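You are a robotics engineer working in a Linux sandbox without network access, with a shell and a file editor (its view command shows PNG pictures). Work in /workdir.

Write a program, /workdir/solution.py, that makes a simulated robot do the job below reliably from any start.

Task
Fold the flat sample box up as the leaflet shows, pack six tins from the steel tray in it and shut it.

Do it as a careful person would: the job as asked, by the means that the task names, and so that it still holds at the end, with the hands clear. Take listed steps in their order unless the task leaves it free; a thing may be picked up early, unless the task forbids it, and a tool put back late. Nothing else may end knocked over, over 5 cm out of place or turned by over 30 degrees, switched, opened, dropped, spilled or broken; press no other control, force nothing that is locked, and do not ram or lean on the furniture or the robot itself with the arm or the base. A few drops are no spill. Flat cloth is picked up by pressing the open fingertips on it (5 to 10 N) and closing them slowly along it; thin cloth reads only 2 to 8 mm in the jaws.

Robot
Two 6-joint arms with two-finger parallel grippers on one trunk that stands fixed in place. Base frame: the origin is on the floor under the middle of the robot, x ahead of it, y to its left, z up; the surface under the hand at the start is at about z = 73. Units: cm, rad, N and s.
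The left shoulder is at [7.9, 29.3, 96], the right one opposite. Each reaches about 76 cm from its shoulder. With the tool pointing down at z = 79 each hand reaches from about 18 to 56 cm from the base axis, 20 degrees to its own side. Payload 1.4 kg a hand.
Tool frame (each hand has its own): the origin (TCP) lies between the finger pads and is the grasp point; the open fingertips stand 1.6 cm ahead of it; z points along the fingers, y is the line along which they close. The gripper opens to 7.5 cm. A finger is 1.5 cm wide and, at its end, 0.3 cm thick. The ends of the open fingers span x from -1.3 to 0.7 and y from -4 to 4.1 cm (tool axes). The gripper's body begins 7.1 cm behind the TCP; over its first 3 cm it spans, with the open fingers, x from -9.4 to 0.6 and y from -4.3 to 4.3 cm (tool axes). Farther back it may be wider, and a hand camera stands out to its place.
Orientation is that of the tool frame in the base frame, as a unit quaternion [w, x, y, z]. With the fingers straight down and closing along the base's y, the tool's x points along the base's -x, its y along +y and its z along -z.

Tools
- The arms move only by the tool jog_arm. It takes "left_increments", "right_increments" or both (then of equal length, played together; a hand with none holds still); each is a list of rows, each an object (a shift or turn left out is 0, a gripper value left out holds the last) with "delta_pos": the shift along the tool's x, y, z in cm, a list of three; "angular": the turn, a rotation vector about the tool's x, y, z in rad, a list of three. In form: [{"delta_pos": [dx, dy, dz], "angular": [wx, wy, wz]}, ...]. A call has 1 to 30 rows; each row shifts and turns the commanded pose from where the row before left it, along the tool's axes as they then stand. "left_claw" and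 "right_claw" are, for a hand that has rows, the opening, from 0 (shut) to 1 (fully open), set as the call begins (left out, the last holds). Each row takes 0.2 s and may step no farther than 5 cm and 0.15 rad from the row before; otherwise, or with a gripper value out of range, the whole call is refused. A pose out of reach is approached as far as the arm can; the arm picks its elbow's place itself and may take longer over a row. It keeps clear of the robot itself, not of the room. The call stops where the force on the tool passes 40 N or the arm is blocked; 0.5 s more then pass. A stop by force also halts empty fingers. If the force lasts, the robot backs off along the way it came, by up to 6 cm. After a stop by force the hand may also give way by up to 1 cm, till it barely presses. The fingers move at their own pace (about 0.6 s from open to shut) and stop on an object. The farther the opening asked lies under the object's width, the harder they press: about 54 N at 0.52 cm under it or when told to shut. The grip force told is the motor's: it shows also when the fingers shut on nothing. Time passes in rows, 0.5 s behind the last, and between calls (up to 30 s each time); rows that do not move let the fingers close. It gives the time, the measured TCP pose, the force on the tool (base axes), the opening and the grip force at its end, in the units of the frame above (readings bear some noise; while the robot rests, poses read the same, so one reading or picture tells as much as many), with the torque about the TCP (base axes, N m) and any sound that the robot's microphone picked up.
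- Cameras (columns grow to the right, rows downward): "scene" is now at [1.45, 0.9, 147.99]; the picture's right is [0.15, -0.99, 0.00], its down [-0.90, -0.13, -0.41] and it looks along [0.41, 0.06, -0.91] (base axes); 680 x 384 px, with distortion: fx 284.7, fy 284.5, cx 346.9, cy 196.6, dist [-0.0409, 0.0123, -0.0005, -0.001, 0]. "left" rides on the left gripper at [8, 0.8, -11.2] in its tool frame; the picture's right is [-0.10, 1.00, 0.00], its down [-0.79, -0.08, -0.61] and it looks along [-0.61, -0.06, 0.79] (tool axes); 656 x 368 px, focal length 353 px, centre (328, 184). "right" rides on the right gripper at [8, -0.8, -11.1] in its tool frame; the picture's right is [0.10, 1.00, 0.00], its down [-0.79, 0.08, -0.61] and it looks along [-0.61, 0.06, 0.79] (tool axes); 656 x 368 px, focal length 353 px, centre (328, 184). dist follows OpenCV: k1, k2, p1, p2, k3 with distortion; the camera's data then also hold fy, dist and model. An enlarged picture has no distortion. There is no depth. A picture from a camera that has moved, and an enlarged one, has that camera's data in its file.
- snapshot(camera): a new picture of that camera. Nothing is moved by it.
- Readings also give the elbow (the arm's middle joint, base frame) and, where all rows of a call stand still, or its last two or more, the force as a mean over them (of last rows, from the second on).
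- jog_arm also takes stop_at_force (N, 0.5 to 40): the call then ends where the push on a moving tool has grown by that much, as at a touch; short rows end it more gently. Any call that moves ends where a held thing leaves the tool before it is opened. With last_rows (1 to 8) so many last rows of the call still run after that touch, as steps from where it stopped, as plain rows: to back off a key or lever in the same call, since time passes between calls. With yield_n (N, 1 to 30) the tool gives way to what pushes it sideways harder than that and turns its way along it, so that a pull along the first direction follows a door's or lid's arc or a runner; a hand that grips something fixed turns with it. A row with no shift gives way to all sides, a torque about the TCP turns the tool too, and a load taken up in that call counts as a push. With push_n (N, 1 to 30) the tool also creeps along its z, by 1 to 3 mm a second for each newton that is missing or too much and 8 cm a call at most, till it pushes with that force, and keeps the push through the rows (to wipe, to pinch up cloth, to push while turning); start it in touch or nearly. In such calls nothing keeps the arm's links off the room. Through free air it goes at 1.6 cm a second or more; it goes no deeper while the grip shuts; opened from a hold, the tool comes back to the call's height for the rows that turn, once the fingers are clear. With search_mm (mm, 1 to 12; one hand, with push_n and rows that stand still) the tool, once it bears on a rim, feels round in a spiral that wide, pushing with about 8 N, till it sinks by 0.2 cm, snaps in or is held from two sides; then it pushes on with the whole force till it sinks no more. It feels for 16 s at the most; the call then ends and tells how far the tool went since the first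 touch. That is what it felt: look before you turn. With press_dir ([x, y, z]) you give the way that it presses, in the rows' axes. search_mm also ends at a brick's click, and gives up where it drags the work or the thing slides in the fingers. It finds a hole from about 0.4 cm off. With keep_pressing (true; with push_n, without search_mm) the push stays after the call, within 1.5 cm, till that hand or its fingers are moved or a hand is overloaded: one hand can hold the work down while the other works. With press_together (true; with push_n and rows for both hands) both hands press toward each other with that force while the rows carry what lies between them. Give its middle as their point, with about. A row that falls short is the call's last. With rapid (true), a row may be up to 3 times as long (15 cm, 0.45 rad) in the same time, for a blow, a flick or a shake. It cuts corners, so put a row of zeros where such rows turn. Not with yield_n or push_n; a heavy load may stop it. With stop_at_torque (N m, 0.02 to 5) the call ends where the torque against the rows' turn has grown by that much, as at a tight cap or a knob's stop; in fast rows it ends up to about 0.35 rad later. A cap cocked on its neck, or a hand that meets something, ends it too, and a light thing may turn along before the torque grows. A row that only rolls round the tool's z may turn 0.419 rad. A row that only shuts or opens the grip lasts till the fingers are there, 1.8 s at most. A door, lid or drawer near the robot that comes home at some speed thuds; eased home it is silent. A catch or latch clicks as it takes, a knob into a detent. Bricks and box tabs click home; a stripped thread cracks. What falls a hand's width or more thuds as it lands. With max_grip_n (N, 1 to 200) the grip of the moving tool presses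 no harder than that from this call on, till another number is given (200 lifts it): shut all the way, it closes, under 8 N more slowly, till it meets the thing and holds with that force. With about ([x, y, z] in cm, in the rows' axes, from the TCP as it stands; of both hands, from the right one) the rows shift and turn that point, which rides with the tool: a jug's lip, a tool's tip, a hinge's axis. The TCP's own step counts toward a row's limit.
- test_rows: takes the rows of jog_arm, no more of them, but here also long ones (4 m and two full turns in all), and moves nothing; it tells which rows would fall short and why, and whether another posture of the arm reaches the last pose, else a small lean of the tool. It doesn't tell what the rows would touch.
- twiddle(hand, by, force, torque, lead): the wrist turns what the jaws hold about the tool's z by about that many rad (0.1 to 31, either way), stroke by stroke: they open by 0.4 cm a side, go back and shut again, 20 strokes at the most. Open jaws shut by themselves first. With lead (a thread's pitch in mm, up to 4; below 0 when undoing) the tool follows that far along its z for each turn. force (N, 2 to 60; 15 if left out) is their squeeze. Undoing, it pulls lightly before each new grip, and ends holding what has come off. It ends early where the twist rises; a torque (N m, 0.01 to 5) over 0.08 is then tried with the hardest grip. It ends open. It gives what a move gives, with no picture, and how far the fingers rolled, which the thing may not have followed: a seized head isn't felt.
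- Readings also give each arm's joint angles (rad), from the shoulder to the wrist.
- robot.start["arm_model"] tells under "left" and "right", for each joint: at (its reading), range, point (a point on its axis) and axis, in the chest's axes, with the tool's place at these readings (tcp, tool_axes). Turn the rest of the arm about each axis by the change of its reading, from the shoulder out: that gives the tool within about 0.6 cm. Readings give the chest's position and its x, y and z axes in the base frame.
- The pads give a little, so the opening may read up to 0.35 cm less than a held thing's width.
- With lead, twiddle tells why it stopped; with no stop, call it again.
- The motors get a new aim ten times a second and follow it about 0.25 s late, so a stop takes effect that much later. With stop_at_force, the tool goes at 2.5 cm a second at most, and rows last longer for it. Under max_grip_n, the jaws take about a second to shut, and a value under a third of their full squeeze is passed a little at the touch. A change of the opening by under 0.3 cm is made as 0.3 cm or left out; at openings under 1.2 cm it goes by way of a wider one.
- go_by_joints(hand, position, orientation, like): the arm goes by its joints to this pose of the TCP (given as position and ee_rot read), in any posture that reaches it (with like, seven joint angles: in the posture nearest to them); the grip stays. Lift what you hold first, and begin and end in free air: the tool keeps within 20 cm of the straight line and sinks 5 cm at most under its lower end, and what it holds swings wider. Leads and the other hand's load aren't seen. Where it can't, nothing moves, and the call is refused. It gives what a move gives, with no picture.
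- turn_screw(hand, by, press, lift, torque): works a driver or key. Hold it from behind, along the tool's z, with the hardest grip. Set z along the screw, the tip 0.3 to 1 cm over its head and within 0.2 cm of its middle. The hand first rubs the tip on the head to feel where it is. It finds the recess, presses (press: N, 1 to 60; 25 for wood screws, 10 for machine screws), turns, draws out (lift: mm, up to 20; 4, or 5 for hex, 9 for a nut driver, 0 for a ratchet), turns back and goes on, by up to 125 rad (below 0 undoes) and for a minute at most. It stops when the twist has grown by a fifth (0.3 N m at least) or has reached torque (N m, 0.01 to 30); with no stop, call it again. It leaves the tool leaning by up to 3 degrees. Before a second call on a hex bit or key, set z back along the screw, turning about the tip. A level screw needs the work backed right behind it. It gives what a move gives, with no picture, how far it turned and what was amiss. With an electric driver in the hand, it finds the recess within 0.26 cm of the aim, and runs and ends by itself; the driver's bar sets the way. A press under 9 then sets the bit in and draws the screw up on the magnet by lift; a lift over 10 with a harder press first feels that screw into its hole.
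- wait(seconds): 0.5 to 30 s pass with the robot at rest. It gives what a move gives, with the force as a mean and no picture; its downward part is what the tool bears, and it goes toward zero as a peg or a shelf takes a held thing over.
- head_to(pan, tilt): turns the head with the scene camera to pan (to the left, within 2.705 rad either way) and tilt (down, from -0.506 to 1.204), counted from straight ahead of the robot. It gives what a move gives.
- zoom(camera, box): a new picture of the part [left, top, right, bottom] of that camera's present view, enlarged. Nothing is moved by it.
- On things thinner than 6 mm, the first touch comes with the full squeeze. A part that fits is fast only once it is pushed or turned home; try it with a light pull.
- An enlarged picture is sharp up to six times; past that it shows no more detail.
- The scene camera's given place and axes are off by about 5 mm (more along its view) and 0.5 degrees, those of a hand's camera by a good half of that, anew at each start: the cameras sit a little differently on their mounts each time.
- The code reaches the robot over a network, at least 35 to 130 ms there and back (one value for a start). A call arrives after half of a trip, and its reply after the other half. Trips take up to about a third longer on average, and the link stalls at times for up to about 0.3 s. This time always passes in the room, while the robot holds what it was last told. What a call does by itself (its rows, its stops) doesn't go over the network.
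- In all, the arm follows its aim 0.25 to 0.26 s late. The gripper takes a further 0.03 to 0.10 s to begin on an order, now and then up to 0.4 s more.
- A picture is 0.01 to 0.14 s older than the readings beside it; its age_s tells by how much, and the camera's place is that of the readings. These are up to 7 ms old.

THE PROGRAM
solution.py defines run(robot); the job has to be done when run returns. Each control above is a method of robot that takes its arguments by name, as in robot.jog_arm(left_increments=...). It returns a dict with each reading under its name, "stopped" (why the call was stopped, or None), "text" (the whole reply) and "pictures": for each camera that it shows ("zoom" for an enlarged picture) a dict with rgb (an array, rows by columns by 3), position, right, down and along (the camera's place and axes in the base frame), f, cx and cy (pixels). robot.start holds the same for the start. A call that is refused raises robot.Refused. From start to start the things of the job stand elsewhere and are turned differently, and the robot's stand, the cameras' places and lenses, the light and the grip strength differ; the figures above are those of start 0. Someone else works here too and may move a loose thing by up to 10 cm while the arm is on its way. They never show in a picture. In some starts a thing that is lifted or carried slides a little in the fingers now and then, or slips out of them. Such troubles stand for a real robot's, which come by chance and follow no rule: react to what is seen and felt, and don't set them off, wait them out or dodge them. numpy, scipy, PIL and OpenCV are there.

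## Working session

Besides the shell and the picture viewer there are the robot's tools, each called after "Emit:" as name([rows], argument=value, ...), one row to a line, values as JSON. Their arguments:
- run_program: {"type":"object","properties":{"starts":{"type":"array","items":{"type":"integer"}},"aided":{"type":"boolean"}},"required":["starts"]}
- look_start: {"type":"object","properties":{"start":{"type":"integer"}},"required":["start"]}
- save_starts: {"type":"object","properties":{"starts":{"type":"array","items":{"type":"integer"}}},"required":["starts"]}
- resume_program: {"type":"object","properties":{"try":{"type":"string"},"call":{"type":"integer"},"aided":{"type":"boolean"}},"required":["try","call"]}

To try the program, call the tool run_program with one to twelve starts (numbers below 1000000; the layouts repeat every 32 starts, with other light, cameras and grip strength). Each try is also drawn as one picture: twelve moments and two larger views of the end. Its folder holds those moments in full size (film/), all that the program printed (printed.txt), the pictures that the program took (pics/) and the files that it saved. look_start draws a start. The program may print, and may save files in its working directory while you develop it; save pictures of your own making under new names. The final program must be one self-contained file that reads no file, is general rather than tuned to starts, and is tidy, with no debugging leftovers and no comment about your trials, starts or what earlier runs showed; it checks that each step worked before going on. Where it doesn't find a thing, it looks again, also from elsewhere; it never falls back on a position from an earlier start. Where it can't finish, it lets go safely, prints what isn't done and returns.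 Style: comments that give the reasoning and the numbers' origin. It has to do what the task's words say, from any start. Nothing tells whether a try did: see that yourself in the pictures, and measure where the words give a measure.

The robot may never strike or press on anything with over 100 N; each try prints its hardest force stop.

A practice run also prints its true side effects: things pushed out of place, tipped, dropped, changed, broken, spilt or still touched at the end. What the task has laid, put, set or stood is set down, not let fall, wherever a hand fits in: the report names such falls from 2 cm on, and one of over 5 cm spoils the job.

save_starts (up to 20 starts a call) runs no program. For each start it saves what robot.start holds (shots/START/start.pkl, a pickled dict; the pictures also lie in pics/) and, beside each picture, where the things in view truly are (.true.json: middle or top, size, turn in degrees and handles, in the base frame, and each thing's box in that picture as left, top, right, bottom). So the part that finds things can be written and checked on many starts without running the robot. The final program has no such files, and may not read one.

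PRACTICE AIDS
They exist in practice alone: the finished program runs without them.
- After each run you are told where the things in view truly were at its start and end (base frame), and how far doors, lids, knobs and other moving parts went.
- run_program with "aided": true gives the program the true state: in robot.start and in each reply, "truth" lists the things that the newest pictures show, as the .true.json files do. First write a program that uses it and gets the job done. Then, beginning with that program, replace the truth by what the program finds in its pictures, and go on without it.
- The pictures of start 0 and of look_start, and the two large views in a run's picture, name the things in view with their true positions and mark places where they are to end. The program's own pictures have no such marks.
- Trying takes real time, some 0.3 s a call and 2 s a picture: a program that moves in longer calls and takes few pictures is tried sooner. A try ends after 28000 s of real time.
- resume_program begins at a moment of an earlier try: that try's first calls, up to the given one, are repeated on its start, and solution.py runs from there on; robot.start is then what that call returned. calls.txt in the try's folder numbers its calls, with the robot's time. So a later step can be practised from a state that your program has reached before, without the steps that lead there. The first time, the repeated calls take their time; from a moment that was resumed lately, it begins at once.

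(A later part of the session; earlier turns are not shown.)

```bash
cd /workdir; cat dev/src/h_skills.py | tail -n +331
```

```text
        """Shut fingers push a back ear round till it lies on its side, which the locked front wall now holds.

        The rising back wall meets an ear's lower edge, and below 85 degrees it
        does so within the friction's cone. No grip turns an ear far enough for that.
        """
        signs, rest = np.sign(NET[name].outline[0]), self.world.angles()[name]
        shapes = [{}] + [{name: angle} for angle in (*np.linspace(rest + 15, 176, 5), 135, 95, 75)]
        shares = np.interp([rest] + [shape[name] for shape in shapes[1:]], (rest, 176), (0, 1))
        options = [(first, last, lean, flip, skew) for first, last in ((90, 180), (105, 165), (120, 150), (90, 135), (135, 180))
                   for lean in (20, 8) for flip in (1, -1) for skew in (0, 15, -15, 30, -30)]
        turns = np.array([[jaw_turn(box[:3, :3] @ rot(Z * rad(first + share * (last - first)) * signs.prod()) @ (-signs[0] * X), lean, flip, skew)
                           for share in shares] for first, last, lean, flip, skew in options])
        poses, stages, normals, cost = self.following(box, name, signs * (13, 10.9), shapes, turns, [0] * len(shapes), touched=(NET[name].parent,))
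        cost += np.array([abs(skew) / 70 + (90 - last + first) / 150 for first, last, _, _, skew in options])
        pushes = [self.best_push(box, hand, poses, stages, normals[:-3], cost) for hand in HANDS]
        return self.with_holder(box, pushes, WALL_TOP, DOUBLE_WALL)

    def plan_bend(self, box, top):
        """One hand takes the inner wall and bends it over, while the table bears the foot of the leaning front wall."""
        front, rest = self.angle("front"), self.angle("rim", "inner")
        low, after = min(front, 32), rest_after(top - YIELD)
        course = list(zip(np.linspace(front, low, 6), np.linspace(rest, top, 6))) + [(low + 4, (top + after) / 2), (front - 4, after)]
        plans = self.gripping(box, "inner", Y, dict.fromkeys((1, -1), (0, 16.8)), [{}] + [front_shape(*step) for step in course], 3.0)
        return max(filter(None, plans), key=lambda plan: plan.merit, default=None)

    def plan_scoop(self, box):
        """Shut fingers go under the inner wall's lifted edge and push the front wall upright by it.

        The front crease has the longest lever, so it yields while the others only spring by 30 degrees.
        """
        front, rest = self.angle("front"), self.angle("rim", "inner")
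        rising = [(angle, rest + 27) for angle in np.linspace(front + 8, 88, 5)]
        shapes = [{}] + [front_shape(*step) for step in rising + [(66, rest + 12), (40, rest - 4)]]
        options = [(first, last, flip, skew) for first in (-35, -45) for last in (-25, -35, -45) for flip in (1, -1) for skew in (0, 12, -12, 22, -22)]
        turns = np.array([[jaw_turn(box[:3, 1], first + share * (last - first), flip, skew) for share in (0, 0, 0.25, 0.5, 0.75, 1, 1, 1)]
                          for first, last, flip, skew in options])
        poses, stages, normals, cost = self.following(box, "inner", (0, 16.7), shapes, turns, [0] * len(shapes), touched=("rim", "front"))
        cost += np.array([abs(skew) / 70 for *_, skew in options])
        return self.with_holder(box, [self.best_push(box, hand, poses, stages, normals[:-2], cost) for hand in HANDS], points_on("floor"))

    def plan_roll(self, box):
        """Open jaws go astride the front wall: one finger takes the inner wall over the ears and down, the other backs the wall.

        The ears stand a little proud. A wall that rose while its top sloped up over them would wedge them inward,
        where they block the fold. So it waits at 70 degrees till the inner wall slopes down.
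        """
        rest = self.angle("rim", "inner")
        shapes = [{}] + [front_shape(front, max(bend, rest + 10)) for front, bend, _, _ in ROLL]
        for shape in shapes[-5:]:  # by then the wall's top has pressed the ears down
            shape.update(SQUARE)
        course = ROLL[:1] + ROLL
        options = [(first, last, skew) for first in (-42, -32) for last in (0, -7) for skew in (0, 12, -12, 22, -22)]
        cost = np.array([abs(first + 42) / 40 + abs(last) / 15 + abs(skew) / 70 for first, last, skew in options])
        done = self.folded(box, **front_shape(90, 180), **SQUARE)
        pushes = []
        for flip in (1, -1):
            turns = np.array([[jaw_turn(box[:3, 1], last + step[2] * (first - last), flip, skew) for step in course]
                              for first, last, skew in options])
            poses, stages, normals, _ = self.following(box, "inner", (0, 16.7), shapes, turns, [step[3] for step in course], (-flip,), DOUBLE_WALL)
            shut = frames_of(turns[:, -1], apply(box, [0, 7.3, 1.5]) - TIP * turns[:, -1, :, 2])
            drawn = frames_of(turns[:, -1], shut[:, :3, 3] - 6 * turns[:, -1, :, 2])
            poses = np.concatenate([poses, shut[:, None], drawn[:, None]], 1)
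            pushes += [self.best_push(box, hand, poses, stages + [Stage(1, done, DOUBLE_WALL), Stage(OPEN, done, DOUBLE_WALL)], normals, cost) for hand in HANDS]
        return self.with_holder(box, pushes, points_on("floor"))

    def tin_tops(self):
        """Places to hold the packed box while its back rises: a hand on the front wall would let it tip."""
        return np.array(self.room.packed) + TIN_HEIGHT / 2 * Z

    def plan_lift(self, box):
        """One hand takes the lid by its flap and raises the back wall by it.

        The flap is sprung to stay about upright, since the arm can't follow it as it leans.
        """
        course = [(0, 0, 77), (10, 9, 58), (25, 11, 48), (45, 11, 42), (65, 11, 33), (80, 11, 27), (91, 11, 22), (66, 5, 36), (40, -1, 48)]
        shapes = [{}] + [dict(zip(("back", "lid", "flap"), step)) for step in course]
        plans = self.gripping(box, "flap", -Y, dict.fromkeys((1, -1), (0, -30.3)), shapes, 3.4)
        return self.with_holder(box, plans, self.tin_tops())

    def lid_pushes(self, box, place, course):
        """Shut fingers push the lid, at a place along and from its crease, through a course of the back wall's and the lid's angles."""
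        shapes = [{}] + [{"back": back, "lid": lid} for back, lid in course]
        shares = np.interp([0] + [back + lid for back, lid in course], (100, 170), (0, 1))
        options = [(first, flip, skew) for first in (45, 52, 37) for flip in (1, -1) for skew in (0, 15, -15, 30, -30)]
        turns = np.array([[jaw_turn(box[:3, 1], first + share * (30 - first), flip, skew) for share in shares] for first, flip, skew in options])
        poses, stages, normals, cost = self.following(box, "lid", (place[0], -RIM_V - place[1]), shapes, turns, [0] * len(shapes), touched=("flap",), care=0.01)
        cost += np.array([abs(skew) / 70 + abs(45 - first) / 30 for first, _, skew in options])
        return [self.best_push(box, hand, poses, stages, normals, cost) for hand in HANDS]

    def plan_close(self, box):
        """One hand pushes the lid shut; the other holds the front wall till the wings have entered, and then tucks the flap in."""
        angles = self.world.angles()
        course = [(angles["back"] + share * (89 - angles["back"]), max(lid, angles["lid"])) for share, lid in ((0.33, 5), (0.66, 11), (1, 17), (1, 35), (1, 50))]
        best = None
        for along in (-2.5, 0):
            for push in filter(None, self.lid_pushes(box, (along, 8.5), course + SHUTTING)):
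                first = Push(push.merit, push.hand, push.poses[:-len(SHUTTING)], push.stages[:-len(SHUTTING)], None)
                held, tuck = self.with_holder(box, [first], WALL_TOP, DOUBLE_WALL), self.plan_tuck(box, push, along)
                if held and tuck and (best is None or push.merit + tuck.merit > best[0]):
                    best = push.merit + tuck.merit, (push, held[1], tuck)

    def plan_tuck(self, box, push, middle):
        """The flat of an upright finger bends the flap in by its edge, and guides it down behind the front wall.

        Only the flap's spring and its rubbing on that wall keep the lid shut, so it is bent no farther than it must be.
        """
        def edge(back, lid, flap):
            return apply(self.folded(np.eye(4), back=back, lid=lid, flap=flap)["flap"], [0, FLAP_END, 0])

        flaps = np.arange(self.world.angles()["flap"], 120)
        tucked = [flaps[np.argmax([edge(*step, flap)[1] < TUCK_V for flap in flaps])] for step in SHUTTING]
        steps = [(0, flaps[0])] * 2 + [(0, flaps[0] + share * (tucked[0] - flaps[0])) for share in (0.3, 0.6, 0.8, 1)] + list(enumerate(tucked))[1:]
        points = np.array([edge(*SHUTTING[k], flap) for k, flap in steps])
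        points[:2] = points[2] * [1, 0, 1] + np.outer(points[0, 1] + np.array([3.5, 1.0]), Y)
        points[:, 2] = np.maximum(points[:, 2], WALL_HEIGHT + 2.1)
        points[-2:] += [[0, 2.5, 0.5], [0, 4, 3]]
        options = [(along, lean, flip, skew) for along in (0, 2.5, -2.5, 5, -5) for lean in (-10, -17) for flip in (1, -1) for skew in (0, 15, -15, 30, -30)]
        poses = []
        for along, lean, flip, skew in options:
            turn = jaw_turn(Y, lean, flip, skew)
            poses.append(box @ frames_of(turn, points + along * X - turn @ [0, -0.5 * flip, TIP - 1.5]))
        sweep = self.sweep(box, push)[-len(SHUTTING):]
        stages = [Stage(0, self.folded(box, back=SHUTTING[k][0], lid=SHUTTING[k][1], flap=flap), ("flap", "lid"), sweep[k]) for k, flap in steps]
        cost = np.array([abs(along - middle) / 10 + abs(lean + 10) / 25 + abs(skew) / 60 for along, lean, _, skew in options])
        return self.best_push(box, OTHER[push.hand], np.array(poses), stages, [-box[:3, 1]] * len(stages), cost)

    def lead(self, push, steps):
        """Take a push through some of its steps."""
        hand, box = push.hand, self.world.box()
        for k in steps:
            pose, normal = box @ push.poses[k], box[:3, :3] @ push.normals[k]
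            for _ in range(2):
                with suppress(Slip):  # a fold that gives way between open jaws counts as one
                    self.steer({hand: pose}, **{hand + "_claw": push.stages[k].opening / OPEN}, max_grip_n=30)
                if self.force(hand)[2] > 27:
                    raise Trouble("the card has jammed")
                lag = (apply(pose, TIP * Z) - apply(self.world.tool(hand), TIP * Z)) @ normal
                if lag < (0.35 if k == steps[-1] else 0.6):
                    break

    def push(self, push, last=None):
        """Run a push up to its last pose under load, or up to the one before last."""
        hand = push.hand
        self.approach(hand, push.poses[0], push.stages[0].opening)
        poses = self.world.box() @ push.poses
        self.move(hand, poses[:2], speed=7)
        self.lead(push, range(len(push.normals))[2:last])
        return poses

    def roll(self, push):
        """Roll the inner wall down, then shut the jaws on the double wall so that its tabs reach their slots."""
        hand = push.hand
        shut, drawn = self.push(push)[-2:]
        with suppress(Slip):
            self.steer({hand: shut})
        self.move(hand, [shut] * 5, speed=5, opening=0, grip=200)
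        if self.world.opening[hand] > 1.15:  # the tabs drag on the floor; leaning the hand lifts the inner wall by its pad
            self.move(hand, [turn_about(apply(shut, TIP * Z), rad(-9) * self.world.box()[:3, 0]) @ shut, shut], speed=4)
        self.unhold(OTHER[hand])  # the box now turns square to the pads
        self.set_jaws(hand, OPEN)  # wide, or a wall that springs open would cling between the fingers
        self.move(hand, drawn, speed=8)

    def plan_press(self, box, points, touched):
        """A hand and its pose to press on one of these points (box frame)."""
        found = {hand: self.plan_hold(box, hand, points, [Stage(0, self.folded(box))], touched) for hand in HANDS}
        return max(((plan[0], hand, plan[1]) for hand, plan in found.items() if plan), key=lambda plan: plan[0], default=(0,))[1:]

    def press(self, hand, place, forces):
        self.hold(hand, place, forces[0])
        for force in forces[1:]:
            self.move(hand, [self.held[hand]] * 2, speed=4, push=-force * Z)
        self.unhold(hand)

    def close(self, push, tuck):
        """With the front wall held, push the lid over. The holder then lets go, and tucks the flap in as the lid comes down."""
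        hand, other, first = push.hand, tuck.hand, len(push.poses) - len(SHUTTING)
        self.push(push, first)
        held, box = self.held.pop(other), self.world.box()
        self.move(other, [shifted(held, box[:3, :3] @ way) for way in ([0, 0, 0], [0, 1, 1.2], [0, 6, 2])], speed=8)
        self.lead(push, [first])
        self.world = self.world.supposing(dict(zip(("back", "lid"), SHUTTING[0])))
        self.travel(other, box @ tuck.poses[0])
        self.check(other)
        box = self.world.box()
        self.move(other, box @ tuck.poses[1], speed=6)
        self.lead(tuck, range(2, 6))
        for k in (1, 2, 3):
            self.steer({hand: box @ push.poses[first + k], other: box @ tuck.poses[5 + k]}, speed=5)
        self.steer({hand: box @ push.poses[first + 3]}, speed=5)
        self.move(other, box @ tuck.poses[-2:], speed=7)
        self.lead(push, [first + 4, first + 5])
        down = box @ push.poses[-1]
        self.move(hand, [down, shifted(down, 3 * Z)], speed=4)
        self.move(hand, shifted(down, 12 * Z - 5 * box[:3, 1]), speed=8)

    def plan_drag(self, box, goal):
        """Shut fingers press on the floor panel and draw the flat box along: it slides more easily on the table than under them."""
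        way, shares = (goal[:3, 3] - box[:3, 3]) @ box[:3, :3], (0.33, 0.66, 1)
        stages = [Stage(0, self.folded(between(box, goal, share))) for share in (0, *shares)]
        points = points_on("floor")
        points = points[np.minimum(apply(box, points), apply(goal, points))[:, 0] > self.room.edge + 3]
        found = {hand: self.plan_hold(box, hand, points, stages, moves=np.outer(shares, way)) for hand in HANDS if len(points)}
        return max(((plan[0], hand, plan[1]) for hand, plan in found.items() if plan), key=lambda plan: plan[0], default=(0,))[1:]

    def drag(self, hand, place, goal):
        self.hold(hand, place, 12)
        way = goal[:3, 3] - self.world.box()[:3, 3]
        steps = 1 + int(np.linalg.norm(way) / 4)
        for _ in range(steps):  # the push is kept by feel; the arm gives about a centimetre to 12 N
            self.held[hand] = shifted(self.held[hand], way / steps + np.clip((self.force(hand)[2] - 13) / 12, -0.3, 0.3) * Z)
            self.move(hand, self.held[hand], speed=6, push=4 * unit(way) - 12 * Z)

    def plan_slide(self, box, goal):
        """A hand takes a standing side by its faces and slides the box to the goal."""
        angles, frames, best = self.world.angles(), self.folded(np.eye(4)), None
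        course = [between(box, goal, share) for share in np.linspace(0, 1, 7)]
        for name in [name for name in SIDES if angles[name] > STANDING]:
            out = frames[name][:3, :3] @ NET[name].outward
            options = [(along, flip, skew) for along in (0, 3, -3) for flip in (1, -1) for skew in (0, 20, -20, 35, -35)]
            grips = np.array([frame(axes(-out, flip * Y) @ rot(Y * rad(skew)),
                                    apply(frames[name], NET[name].pivot + 3.6 * NET[name].outward + along * Y))
                              for along, flip, skew in options])
            drawn = frame(p=4.5 * out) @ grips
            poses = np.stack([box @ drawn, *(at @ grips for at in course), goal @ drawn], 1)
            stages = [Stage(3.5, self.folded(at), (name,)) for at in (box, *course, goal)]
            for hand in HANDS:
                found = self.choose(hand, poses, stages, np.array([abs(skew) / 50 + abs(along) / 20 for along, _, skew in options]))
                if found and (best is None or found[0] > best[0]):
                    best = found[0], (hand, (grips[found[1]], drawn[found[1]]))

    def slide(self, hand, places, goal):
        grip, drawn = places
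        self.unhold(OTHER[hand])
        self.approach(hand, drawn, 3.5)
        box = self.world.box()
        self.move(hand, [box @ drawn, box @ grip], speed=7)
        self.set_jaws(hand, 0, 25, rows=5)
        self.move(hand, [between(box, goal, share) @ grip for share in np.linspace(0, 1, 7)[1:]], speed=7)
        self.set_jaws(hand, 3.5)
        self.move(hand, goal @ drawn, speed=8)

    def shift_box(self, suits, count=150, settle=False):
        """Take the box to the first of so many places that suits. With settle it is left alone if it lies about as well already."""
        box, upright = self.world.box(), max(self.world.angles()[name] for name in SIDES) > STANDING
        plan, move = (self.plan_slide, self.slide) if upright else (self.plan_drag, self.drag)
        yaws = [deg(yaw_of(box)), *(np.arange(-15, 37, 7) if upright else ())]  # a drag can't turn it
        goals = (goal for goal in self.room.places(yaws) if self.room.margin(self.folded(goal)) > 1.2)
        least = min(self.room.margin(self.folded(box)), 0) - 0.3
        for goal in islice(goals, count):
            if np.less(gap_between(box, goal), (2.5, rad(7)) if settle else (1, rad(2))).all():
                if settle and suits(box):
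                    break
            elif all(self.room.margin(self.folded(between(box, goal, share))) > least for share in (0.2, 0.4, 0.6, 0.8)):
                way = suits(goal) and plan(box, goal)
                if way:
                    move(*way, goal)
                    self.world.put_box(goal, 1.5)
                    self.survey()
                    return True
        return False

    def let_go(self):
        """After a mishap: ease off, open the jaws and draw back along the fingers. Among the tins they open only a little."""
        for hand in sorted(set(HANDS) - set(self.carrying), key=lambda hand: hand in self.held):
            tool, opening = self.world.tool(hand), self.world.opening[hand]
            self.held.pop(hand, None)
            if gap_between(tool, PARKED[hand])[0] > 5:
                with suppress(Trouble):
                    self.move(hand, [tool] * 3, opening=0 if opening < 0.05 else opening + 1.6 if self.room.packed else OPEN)
                with suppress(Trouble):
                    self.draw_back(hand, tool)

    def arrange(self, planner):
        """A plan for a step. Where the box lies badly for it, it is first moved to a better place.

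        Failing that, the hands may pass closer to the card, which gives way if they brush it.
        """
        if self.room.margin(self.world.frames()) < -1:  # the work has drawn it too near the table's edge
            self.shift_box(planner, 40)
        try:
            for self.room.leniency, count in ((0, 40), (0, 40), (0.4, 40), (0.8, 150), (0.8, 0)):
                plan = planner(self.world.box())
                if plan:
                    return plan
                self.shift_box(planner, count)
        finally:
            self.room.leniency = 0
        raise Trouble("the hands can't reach the box for this")
```

```bash
cd /workdir; cat dev/src/f_rig.py dev/src/b_card.py
```

```text
# ---------------------------------------------------------------- moving and looking
class Trouble(Exception):
    """A step did not go as it should."""


class Slip(Trouble):
    """What was between the jaws has left them."""


def shifted(pose, by):
    return frame(pose[:3, :3], pose[:3, 3] + by)


def between(a, b, share):
    turn = rot(share * rotvec(a[:3, :3].T @ b[:3, :3]))
    return frame(a[:3, :3] @ turn, a[:3, 3] + share * (b[:3, 3] - a[:3, 3]))


def gap_between(a, b):
    """Distance and angle between two poses."""
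    return np.linalg.norm(b[:3, 3] - a[:3, 3]), np.linalg.norm(rotvec(a[:3, :3].T @ b[:3, :3]))


def read_pose(reply, hand):
    return frame(Rotation.from_quat(np.roll(reply[hand + "_ee_rot"], -1)).as_matrix(), reply[hand + "_position"])


STIFFNESS = np.array([300.0, 380.0, 290.0, 13.0, 11.0, 12.0])  # N m per rad
GIVE = 0.01  # cm per N that pads and gears give, unseen by the readings
TIN_GRIP = np.array([-0.25, 0, 0.9])  # where a tin's axis crosses the pads
OTHER = {"left": "right", "right": "left"}
# Where the hands wait: high, and out of the head camera's way.
PARKED = {"left": frame(axes(-Z, [-1, -0.3, 0]), [30, 38, 99]), "right": frame(axes(-Z, -X), [32, -46, 99])}


class Rig:
    """The robot's calls in terms of true poses, and the world model kept up with them."""

    def __init__(self, robot):
        self.robot, self.world = robot, World()
        self.last = robot.start
        self.world.note_readings(self.last)
        self.aim = {hand: read_pose(self.last, hand) for hand in HANDS}  # as commanded
        self.room = Room()
        self.held = {}  # the true poses of hands that hold the box
        self.carrying = {}  # for a hand that has a tin: where it took it
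        self.clicks = 0

    def call(self, name, **arguments):
        try:
            reply = getattr(self.robot, name)(**arguments)
        except self.robot.Refused as refusal:
            raise Trouble(f"{name} was refused: {refusal}") from refusal
        self.clicks += sum(line.count("click") for line in reply["text"].split("heard:")[1:])
        if "left_position" in reply:
            self.last = reply
            self.world.note_readings(reply)
        return reply

    def command(self, hand, pose, push=None, at=None):
        """What to command for the tool to be at this pose while it pushes with a force at a point."""
        if push is None:
            return self.world.reading_for(hand, pose)
        reading = self.world.reading_for(hand, shifted(pose, GIVE * push))
        q = arm_angles(hand, reading)[0]
        unloaded, points, joint_axes = arm_chain(hand, q)
        at = apply(pose, TIP * Z) if at is None else at
        torque = np.sum(joint_axes * np.cross(at - points, push), 1) / 100
        return arm_chain(hand, q + torque / STIFFNESS)[0] @ inverse(unloaded) @ reading

    def play(self, paths, speed, **options):
        """Run through commanded poses, both hands in step, at about speed cm/s."""
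        paths = {hand: [self.aim[hand], *path] for hand, path in paths.items()}
        legs = max(map(len, paths.values())) - 1
        rows = {hand: [path[0]] for hand, path in paths.items()}
        for leg in range(legs):
            ends = {hand: (path[min(leg, len(path) - 1)], path[min(leg + 1, len(path) - 1)]) for hand, path in paths.items()}
            shift, turn = np.max([gap_between(*pair) for pair in ends.values()], 0)
            count = int(max(1, np.ceil(max(shift, 8 * turn) / (0.2 * speed)), np.ceil(max(shift / 4.5, turn / 0.14))))
            for hand, pair in ends.items():
                rows[hand] += [between(*pair, (k + 1) / count) for k in range(count)]
        total = max(map(len, rows.values())) - 1
        for first in range(0, total, 30):
            steps = {hand + "_increments": [{"delta_pos": d[:3, 3].tolist(), "angular": rotvec(d[:3, :3]).tolist()}
                                            for d in (inverse(a) @ b for a, b in zip(poses[first:first + 30], poses[first + 1:]))]
                     for hand, poses in rows.items()}
            reply = self.call("jog_arm", **steps, **options)
            cut_short = reply["stopped"] or "out of reach" in reply["text"]
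            for hand in rows:
                self.aim[hand] = read_pose(reply, hand) if cut_short else rows[hand][min(first + 30, total)]
            if cut_short:
                why = reply["stopped"] or "a pose was out of reach"
                raise Slip(why) if "left the tool" in why else Trouble(why)
        return reply

    def move(self, hand, poses, speed=10, opening=None, grip=None, push=None):
        options = {} if opening is None else {hand + "_claw": float(np.clip(opening / OPEN, 0, 1))}
        if grip is not None:
            options["max_grip_n"] = grip
        return self.play({hand: [self.command(hand, pose, push) for pose in np.reshape(poses, (-1, 4, 4))]}, speed, **options)

    def set_jaws(self, hand, opening, grip=None, rows=3):
        options = {hand + "_claw": float(np.clip(opening / OPEN, 0, 1)), **({} if grip is None else {"max_grip_n": grip})}
        return self.play({hand: [self.aim[hand]] * rows}, 10, **options)

    def force(self, hand):
        return np.array(self.last[hand + "_wrist_force"])

    def bear_down(self, hand, pose, at, force, split=None):
        """Press on something level, by feel. Gives the pose at which the tool just bears.

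        With split (a level direction and a distance), both open fingertips are
        to bear: the hand is rocked till the load lies that far from between them.
        """
        _, points, joint_axes = arm_chain(hand, arm_angles(hand, pose)[0])
        levers = np.cross(joint_axes, at - points)
        stiffness = np.linalg.inv(levers.T @ (levers / STIFFNESS[:, None]) / 100 + GIVE * np.eye(3))[2, 2]
        # The tips must stick before the joints are commanded to take a load, or they would stray.
        for sink in 3 / stiffness + np.arange(8) * max(0.2, 5 / stiffness):
            self.move(hand, shifted(pose, -sink * Z), speed=3)
            if self.force(hand)[2] > 6:
                break
        else:
            raise Trouble("nothing to press on")
        sink, rock, step = sink - (self.force(hand)[2] - 1) / stiffness, 0.0, 0.0
        axis, most = np.cross(split[0], Z) if split else X, 1.0
        for _ in range(6):
            seated = shifted(turn_about(at, rock * axis) @ pose, -sink * Z)
            self.play({hand: [self.command(hand, seated, -force * Z, at)]}, 4)
            felt = self.force(hand)[2] - 1
            off = 100 * (self.last[hand + "_moment"] @ axis) / max(felt, 8) - split[1] if split else 0.0
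            # Once both tips bear, a degree moves the load from one to the other, so the steps halve.
            most /= 2 if off * step < 0 else 1
            # Beyond the table's edge the second tip never bears; 2.4 degrees put it well below the card.
            step = 0.0 if -2 < off < 0.8 else np.clip(rock + rad(most) * np.sign(off), -0.07, 0.042) - rock
            if abs(felt - force) < 4 and abs(step) < 0.003:
                break
            sink += np.clip((force - felt) / stiffness, -0.4, 0.4) - 0.25 * OPEN * min(step, 0)
            rock += step
        return seated

    def steer(self, targets, speed=7, push=None, **options):
        """A step to true poses under a load that changes slowly, as that of a yielding crease does.

        Each joint is commanded as far beyond its goal as it last trailed its command.
        """
        paths = {}
        for hand, pose in targets.items():
            trail = arm_angles(hand, self.aim[hand])[0] - arm_angles(hand, read_pose(self.last, hand))[0]
            reading = self.command(hand, pose, (push or {}).get(hand))
            q = arm_angles(hand, reading)[0]
            paths[hand] = [arm_chain(hand, q + trail)[0] @ inverse(arm_chain(hand, q)[0]) @ reading]
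        return self.play(paths, speed, **options)

    def here(self, hand):
        """The true pose at which the tool is meant to rest."""
        return self.world.pose_for(hand, self.aim[hand])

    def balls(self, hand):
        return arm_balls(hand, self.world.tool(hand), self.world.true_joints(hand), self.world.opening[hand])

    def route(self, hand, goal, opening):
        """The shortest clear way through free air: straight in the joints, by way of a place near each end."""
        start = self.here(hand)
        stage = Stage(max(opening, self.world.opening[hand]), self.world.frames(), other=self.balls(OTHER[hand]))
        # An end that is a little tight must not rule out every way.
        need = min(0.3, self.room.spare(hand, np.array([[start], [goal]]), [stage]).min() - 0.15)

        def line(a, b):
            return np.array([arm_chain(hand, a + t * (b - a))[0] for t in np.linspace(0, 1, 2 + int(np.abs(b - a).max() / 0.07))[1:]])

        def clear(a, b):
            return self.room.spare(hand, line(a, b)[:, None], [stage]).min() >= need

        def around(pose):
            """Joint angles for the pose, and for places higher up, drawn back and aside that can be reached from it."""
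            inward = unit((arm_base(hand) - pose[:3, 3]) * [1, 1, 0])
            shifts = [height * (Z + share * inward) for height in (0, 6, 12, 20) for share in (0, 0.6)]
            shifts += [height * Z + way for height in (0, 5) for way in (-5 * pose[:3, 2], -10 * pose[:3, 2], 7 * X, -7 * X, 7 * Y, -7 * Y)]
            q, room = self.room.reach(hand, frames_of(pose[:3, :3], pose[:3, 3] + np.array(shifts[1:])))
            return [q[0]] + [via for via in q[1:][room[1:] > 0.06] if clear(q[0], via)]

        def ways():
            yield arm_angles(hand, np.array([start, goal]))[0]
            firsts, lasts = around(start), around(goal)
            for middle in ([], [arm_angles(hand, PARKED[hand])[0]]):
                found = [np.array([firsts[0], a, *middle, b, lasts[0]]) for a in firsts for b in lasts]
                yield from sorted(found, key=lambda q: np.linalg.norm(np.diff(q, axis=0), axis=1).sum())[::1 + len(found) // 150]

        for q in ways():
            legs = [(a, b) for a, b in zip(q, q[1:]) if np.any(a != b)]
            if all(clear(a, b) for a, b in sorted(legs, key=lambda leg: -np.abs(leg[0] - leg[1]).max())):
                return [pose for a, b in legs for pose in line(a, b)][:-1] + [goal]
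        return None

    def travel(self, hand, goal, opening=None):
        opening = self.world.opening[hand] if opening is None else opening
        poses = self.route(hand, goal, opening)
        if poses is None:
            raise Trouble(f"no clear way for the {hand} hand")
        self.move(hand, [*poses[:-1][1::2], poses[-1]], speed=22, opening=opening)
        # In free air the tool follows within 0.5 cm; more means that a stop has changed the robot's command.
        shift, turn = gap_between(self.aim[hand], read_pose(self.last, hand))
        if shift > 0.7 or turn > 0.03:
            self.aim[hand] = read_pose(self.last, hand)
            self.move(hand, goal)

    def unhold(self, hand):
        if hand in self.held:
            pose = self.held.pop(hand)
            self.move(hand, [pose, shifted(pose, 3 * Z)], speed=8)

    def draw_back(self, hand, pose):
        """Withdraw by 5 cm: along the fingers and up, or as nearly so as the arm can."""
        inward = unit((arm_base(hand) - pose[:3, 3]) * [1, 1, 0])
        ends = [shifted(pose, 5 * unit(way)) for way in (0.4 * Z - pose[:3, 2], -pose[:3, 2], Z, Z + 0.6 * inward, Z - 0.6 * inward, Z + 1.5 * inward)]
        self.move(hand, max(ends, key=lambda end: min(self.room.reach(hand, end)[1], 0.05)), speed=7)

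    def park(self, hand):
        """Take a hand out of the way. Where the model knows no clear way from it, it first draws back."""
        self.unhold(hand)
        for _ in range(4):
            here = self.here(hand)
            if gap_between(here, PARKED[hand])[0] < 3:
                return
            with suppress(Trouble):
                if self.route(hand, PARKED[hand], self.world.opening[hand]):
                    return self.travel(hand, PARKED[hand])
                self.draw_back(hand, here)
        raise Trouble(f"no clear way to park the {hand} hand")


# ---------------------------------------------------------------- the card
# Box frame: the origin is under the middle of the floor panel, v (its y) runs
# toward the front wall, u (its x) toward the "far" side, z up. The net was
# measured in rectified, enlarged pictures of the flat box (cm).
CARD = 0.3
SIDE_U, SIDE_TOP = 9.65, 14.62
EAR_V, WALL_V = 7.33, 7.66
RIM_V, INNER_V, INNER_END = 12.56, 13.24, 17.9
WING_U, FLAP_V, FLAP_END = 9.21, -26.9, -31.1
TIN_RADIUS, TIN_HEIGHT = 2.3, 2.2


class Slab:
    """A convex outline between two heights."""

    def __init__(self, outline, low, high):
        self.outline, self.low, self.high = np.array(outline, float), low, high
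        self.ends = np.roll(self.outline, -1, axis=0)
        along = unit(self.ends - self.outline)
        area = np.sum(self.outline[:, 0] * self.ends[:, 1] - self.outline[:, 1] * self.ends[:, 0])
        self.normals = np.sign(area) * np.column_stack([along[:, 1], -along[:, 0]])
        self.offsets = np.sum(self.outline * self.normals, 1)

    def outside(self, points):
        """How far points lie outside the outline."""
        return (points[..., :2] @ self.normals.T - self.offsets).max(-1)

    def distance(self, points):
        side, over = self.outside(points), np.maximum(self.low - points[..., 2], points[..., 2] - self.high)
        return np.where((side > 0) & (over > 0), np.hypot(side, over), np.maximum(side, over))


class Drum(Slab):
    """The body of a tin that stands upright."""

    def __init__(self, middle):
        self.middle, self.low, self.high = middle, middle[2] - TIN_HEIGHT / 2, middle[2] + TIN_HEIGHT / 2

    def outside(self, points):
        return np.linalg.norm(points[..., :2] - self.middle[:2], axis=-1) - TIN_RADIUS

    def corners(self):
        return np.array([self.middle + rot(Z * angle) @ [TIN_RADIUS + 0.2, 0, z * TIN_HEIGHT / 2]
                         for angle in rad(np.arange(0, 360, 30)) for z in (1, -1)])


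class Panel(Slab):
    """A rigid piece of the net, hinged to its parent along a crease."""

    def __init__(self, parent, pivot, outward, outline, creases):
        super().__init__(outline, 0, CARD)
        self.parent = parent
        self.pivot = np.array([*pivot, CARD / 2])
        self.outward = np.array([*outward, 0.0])
        self.axis = np.cross(self.outward, Z)  # a positive turn lifts the panel
        self.cuts = [cut for i, cut in enumerate(zip(self.outline, self.ends, self.normals)) if i not in creases]


def build_net():
    def band(w0, v0, w1, v1):
        return [(w0, v0), (w1, v1), (-w1, v1), (-w0, v0)]

    net = {"floor": Panel(None, (0, 0), (1, 0), band(SIDE_U, -WALL_V, SIDE_U, WALL_V), (0, 1, 2, 3))}
    net["front"] = Panel("floor", (0, WALL_V), (0, 1), band(9.87, WALL_V, 9.87, RIM_V), (1, 3))
    net["rim"] = Panel("front", (0, RIM_V), (0, 1), band(9.45, RIM_V, 9.4, INNER_V), (1, 3))
    net["inner"] = Panel("rim", (0, INNER_V), (0, 1), band(9.4, INNER_V, 9.08, INNER_END), (1, 3))
    net["back"] = Panel("floor", (0, -WALL_V), (0, -1), band(9.72, -WALL_V, 9.72, -RIM_V), (1, 3))
    net["lid"] = Panel("back", (0, -RIM_V), (0, -1), band(9.3, -RIM_V, 9.3, FLAP_V), (0, 1, 2, 3))
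    net["flap"] = Panel("lid", (0, FLAP_V), (0, -1), band(8.7, FLAP_V, 7.72, FLAP_END), (3,))
    wing = [(WING_U, -13.35), (10.1, -13.55), (10.7, -13.95), (11.8, -15.05), (12.6, -16.3),
            (13.35, -17.8), (13.35, -24.75), (WING_U, -26.45)]
    for name, s in (("far", 1), ("near", -1)):
        side = [(SIDE_U, -EAR_V), (SIDE_TOP, -EAR_V), (SIDE_TOP, EAR_V), (SIDE_U, EAR_V)]
        net[name] = Panel("floor", (s * SIDE_U, 0), (s, 0), np.multiply(side, (s, 1)), (0, 2, 3))
        ear = [(10.05, EAR_V), (14.43, EAR_V), (14.43, 11.15), (13.4, 13.15), (10.05, 13.15)]
        for end, e in (("front", 1), ("back", -1)):
            net[f"{name} {end} ear"] = Panel(name, (0, e * EAR_V), (0, e), np.multiply(ear, (s, e)), (0,))
        net[f"{name} wing"] = Panel("lid", (s * WING_U, 0), (s, 0), np.multiply(wing, (s, 1)), (7,))
    # The inner wall's free edge carries two tabs, and the floor two slots for them.
    for a, b, v in ((-9.08, -7.3, INNER_END), (-6.9, -3.8, 18.2), (-3.4, 3.4, INNER_END),
                    (3.8, 6.9, 18.2), (7.3, 9.08, INNER_END)):
        net["inner"].cuts.append((np.array([a, v]), np.array([b, v]), np.array([0.0, 1.0])))
    for s in (1, -1):
        for v, n in ((6.7, 1.0), (7.2, -1.0)):
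            net["floor"].cuts.append((np.array([s * 3.7, v]), np.array([s * 7.0, v]), np.array([0.0, n])))
    return net


NET = build_net()
CREASES = [name for name in NET if name != "floor"]


def panel_frames(angles, base=np.eye(4)):
    """For each panel, the motion that takes it from the flat net to its place."""
    frames = {"floor": base}
    for name in CREASES:
        panel = NET[name]
        frames[name] = frames[panel.parent] @ turn_about(panel.pivot, rad(angles.get(name, 0.0)) * panel.axis)
    return frames


def cut_samples(pitch=0.5):
    """Points on the cut edges, on both faces: panel, place, outward direction, face's normal."""
    rows = []
    for k, panel in enumerate(NET.values()):
        for a, b, n in panel.cuts:
            count = max(1, int(np.linalg.norm(b - a) / pitch))
            for t in (np.arange(count) + 0.5) / count:
                for z, face in ((CARD, 1), (0, -1)):
                    rows.append([k, *(a + t * (b - a)), z, *n, 0, 0, 0, face])
    rows = np.array(rows)
    return rows[:, 0].astype(int), rows[:, 1:4], rows[:, 4:7], rows[:, 7:10]


CUT_PANEL, CUT_POINT, CUT_OUT, CUT_FACE = cut_samples()
```

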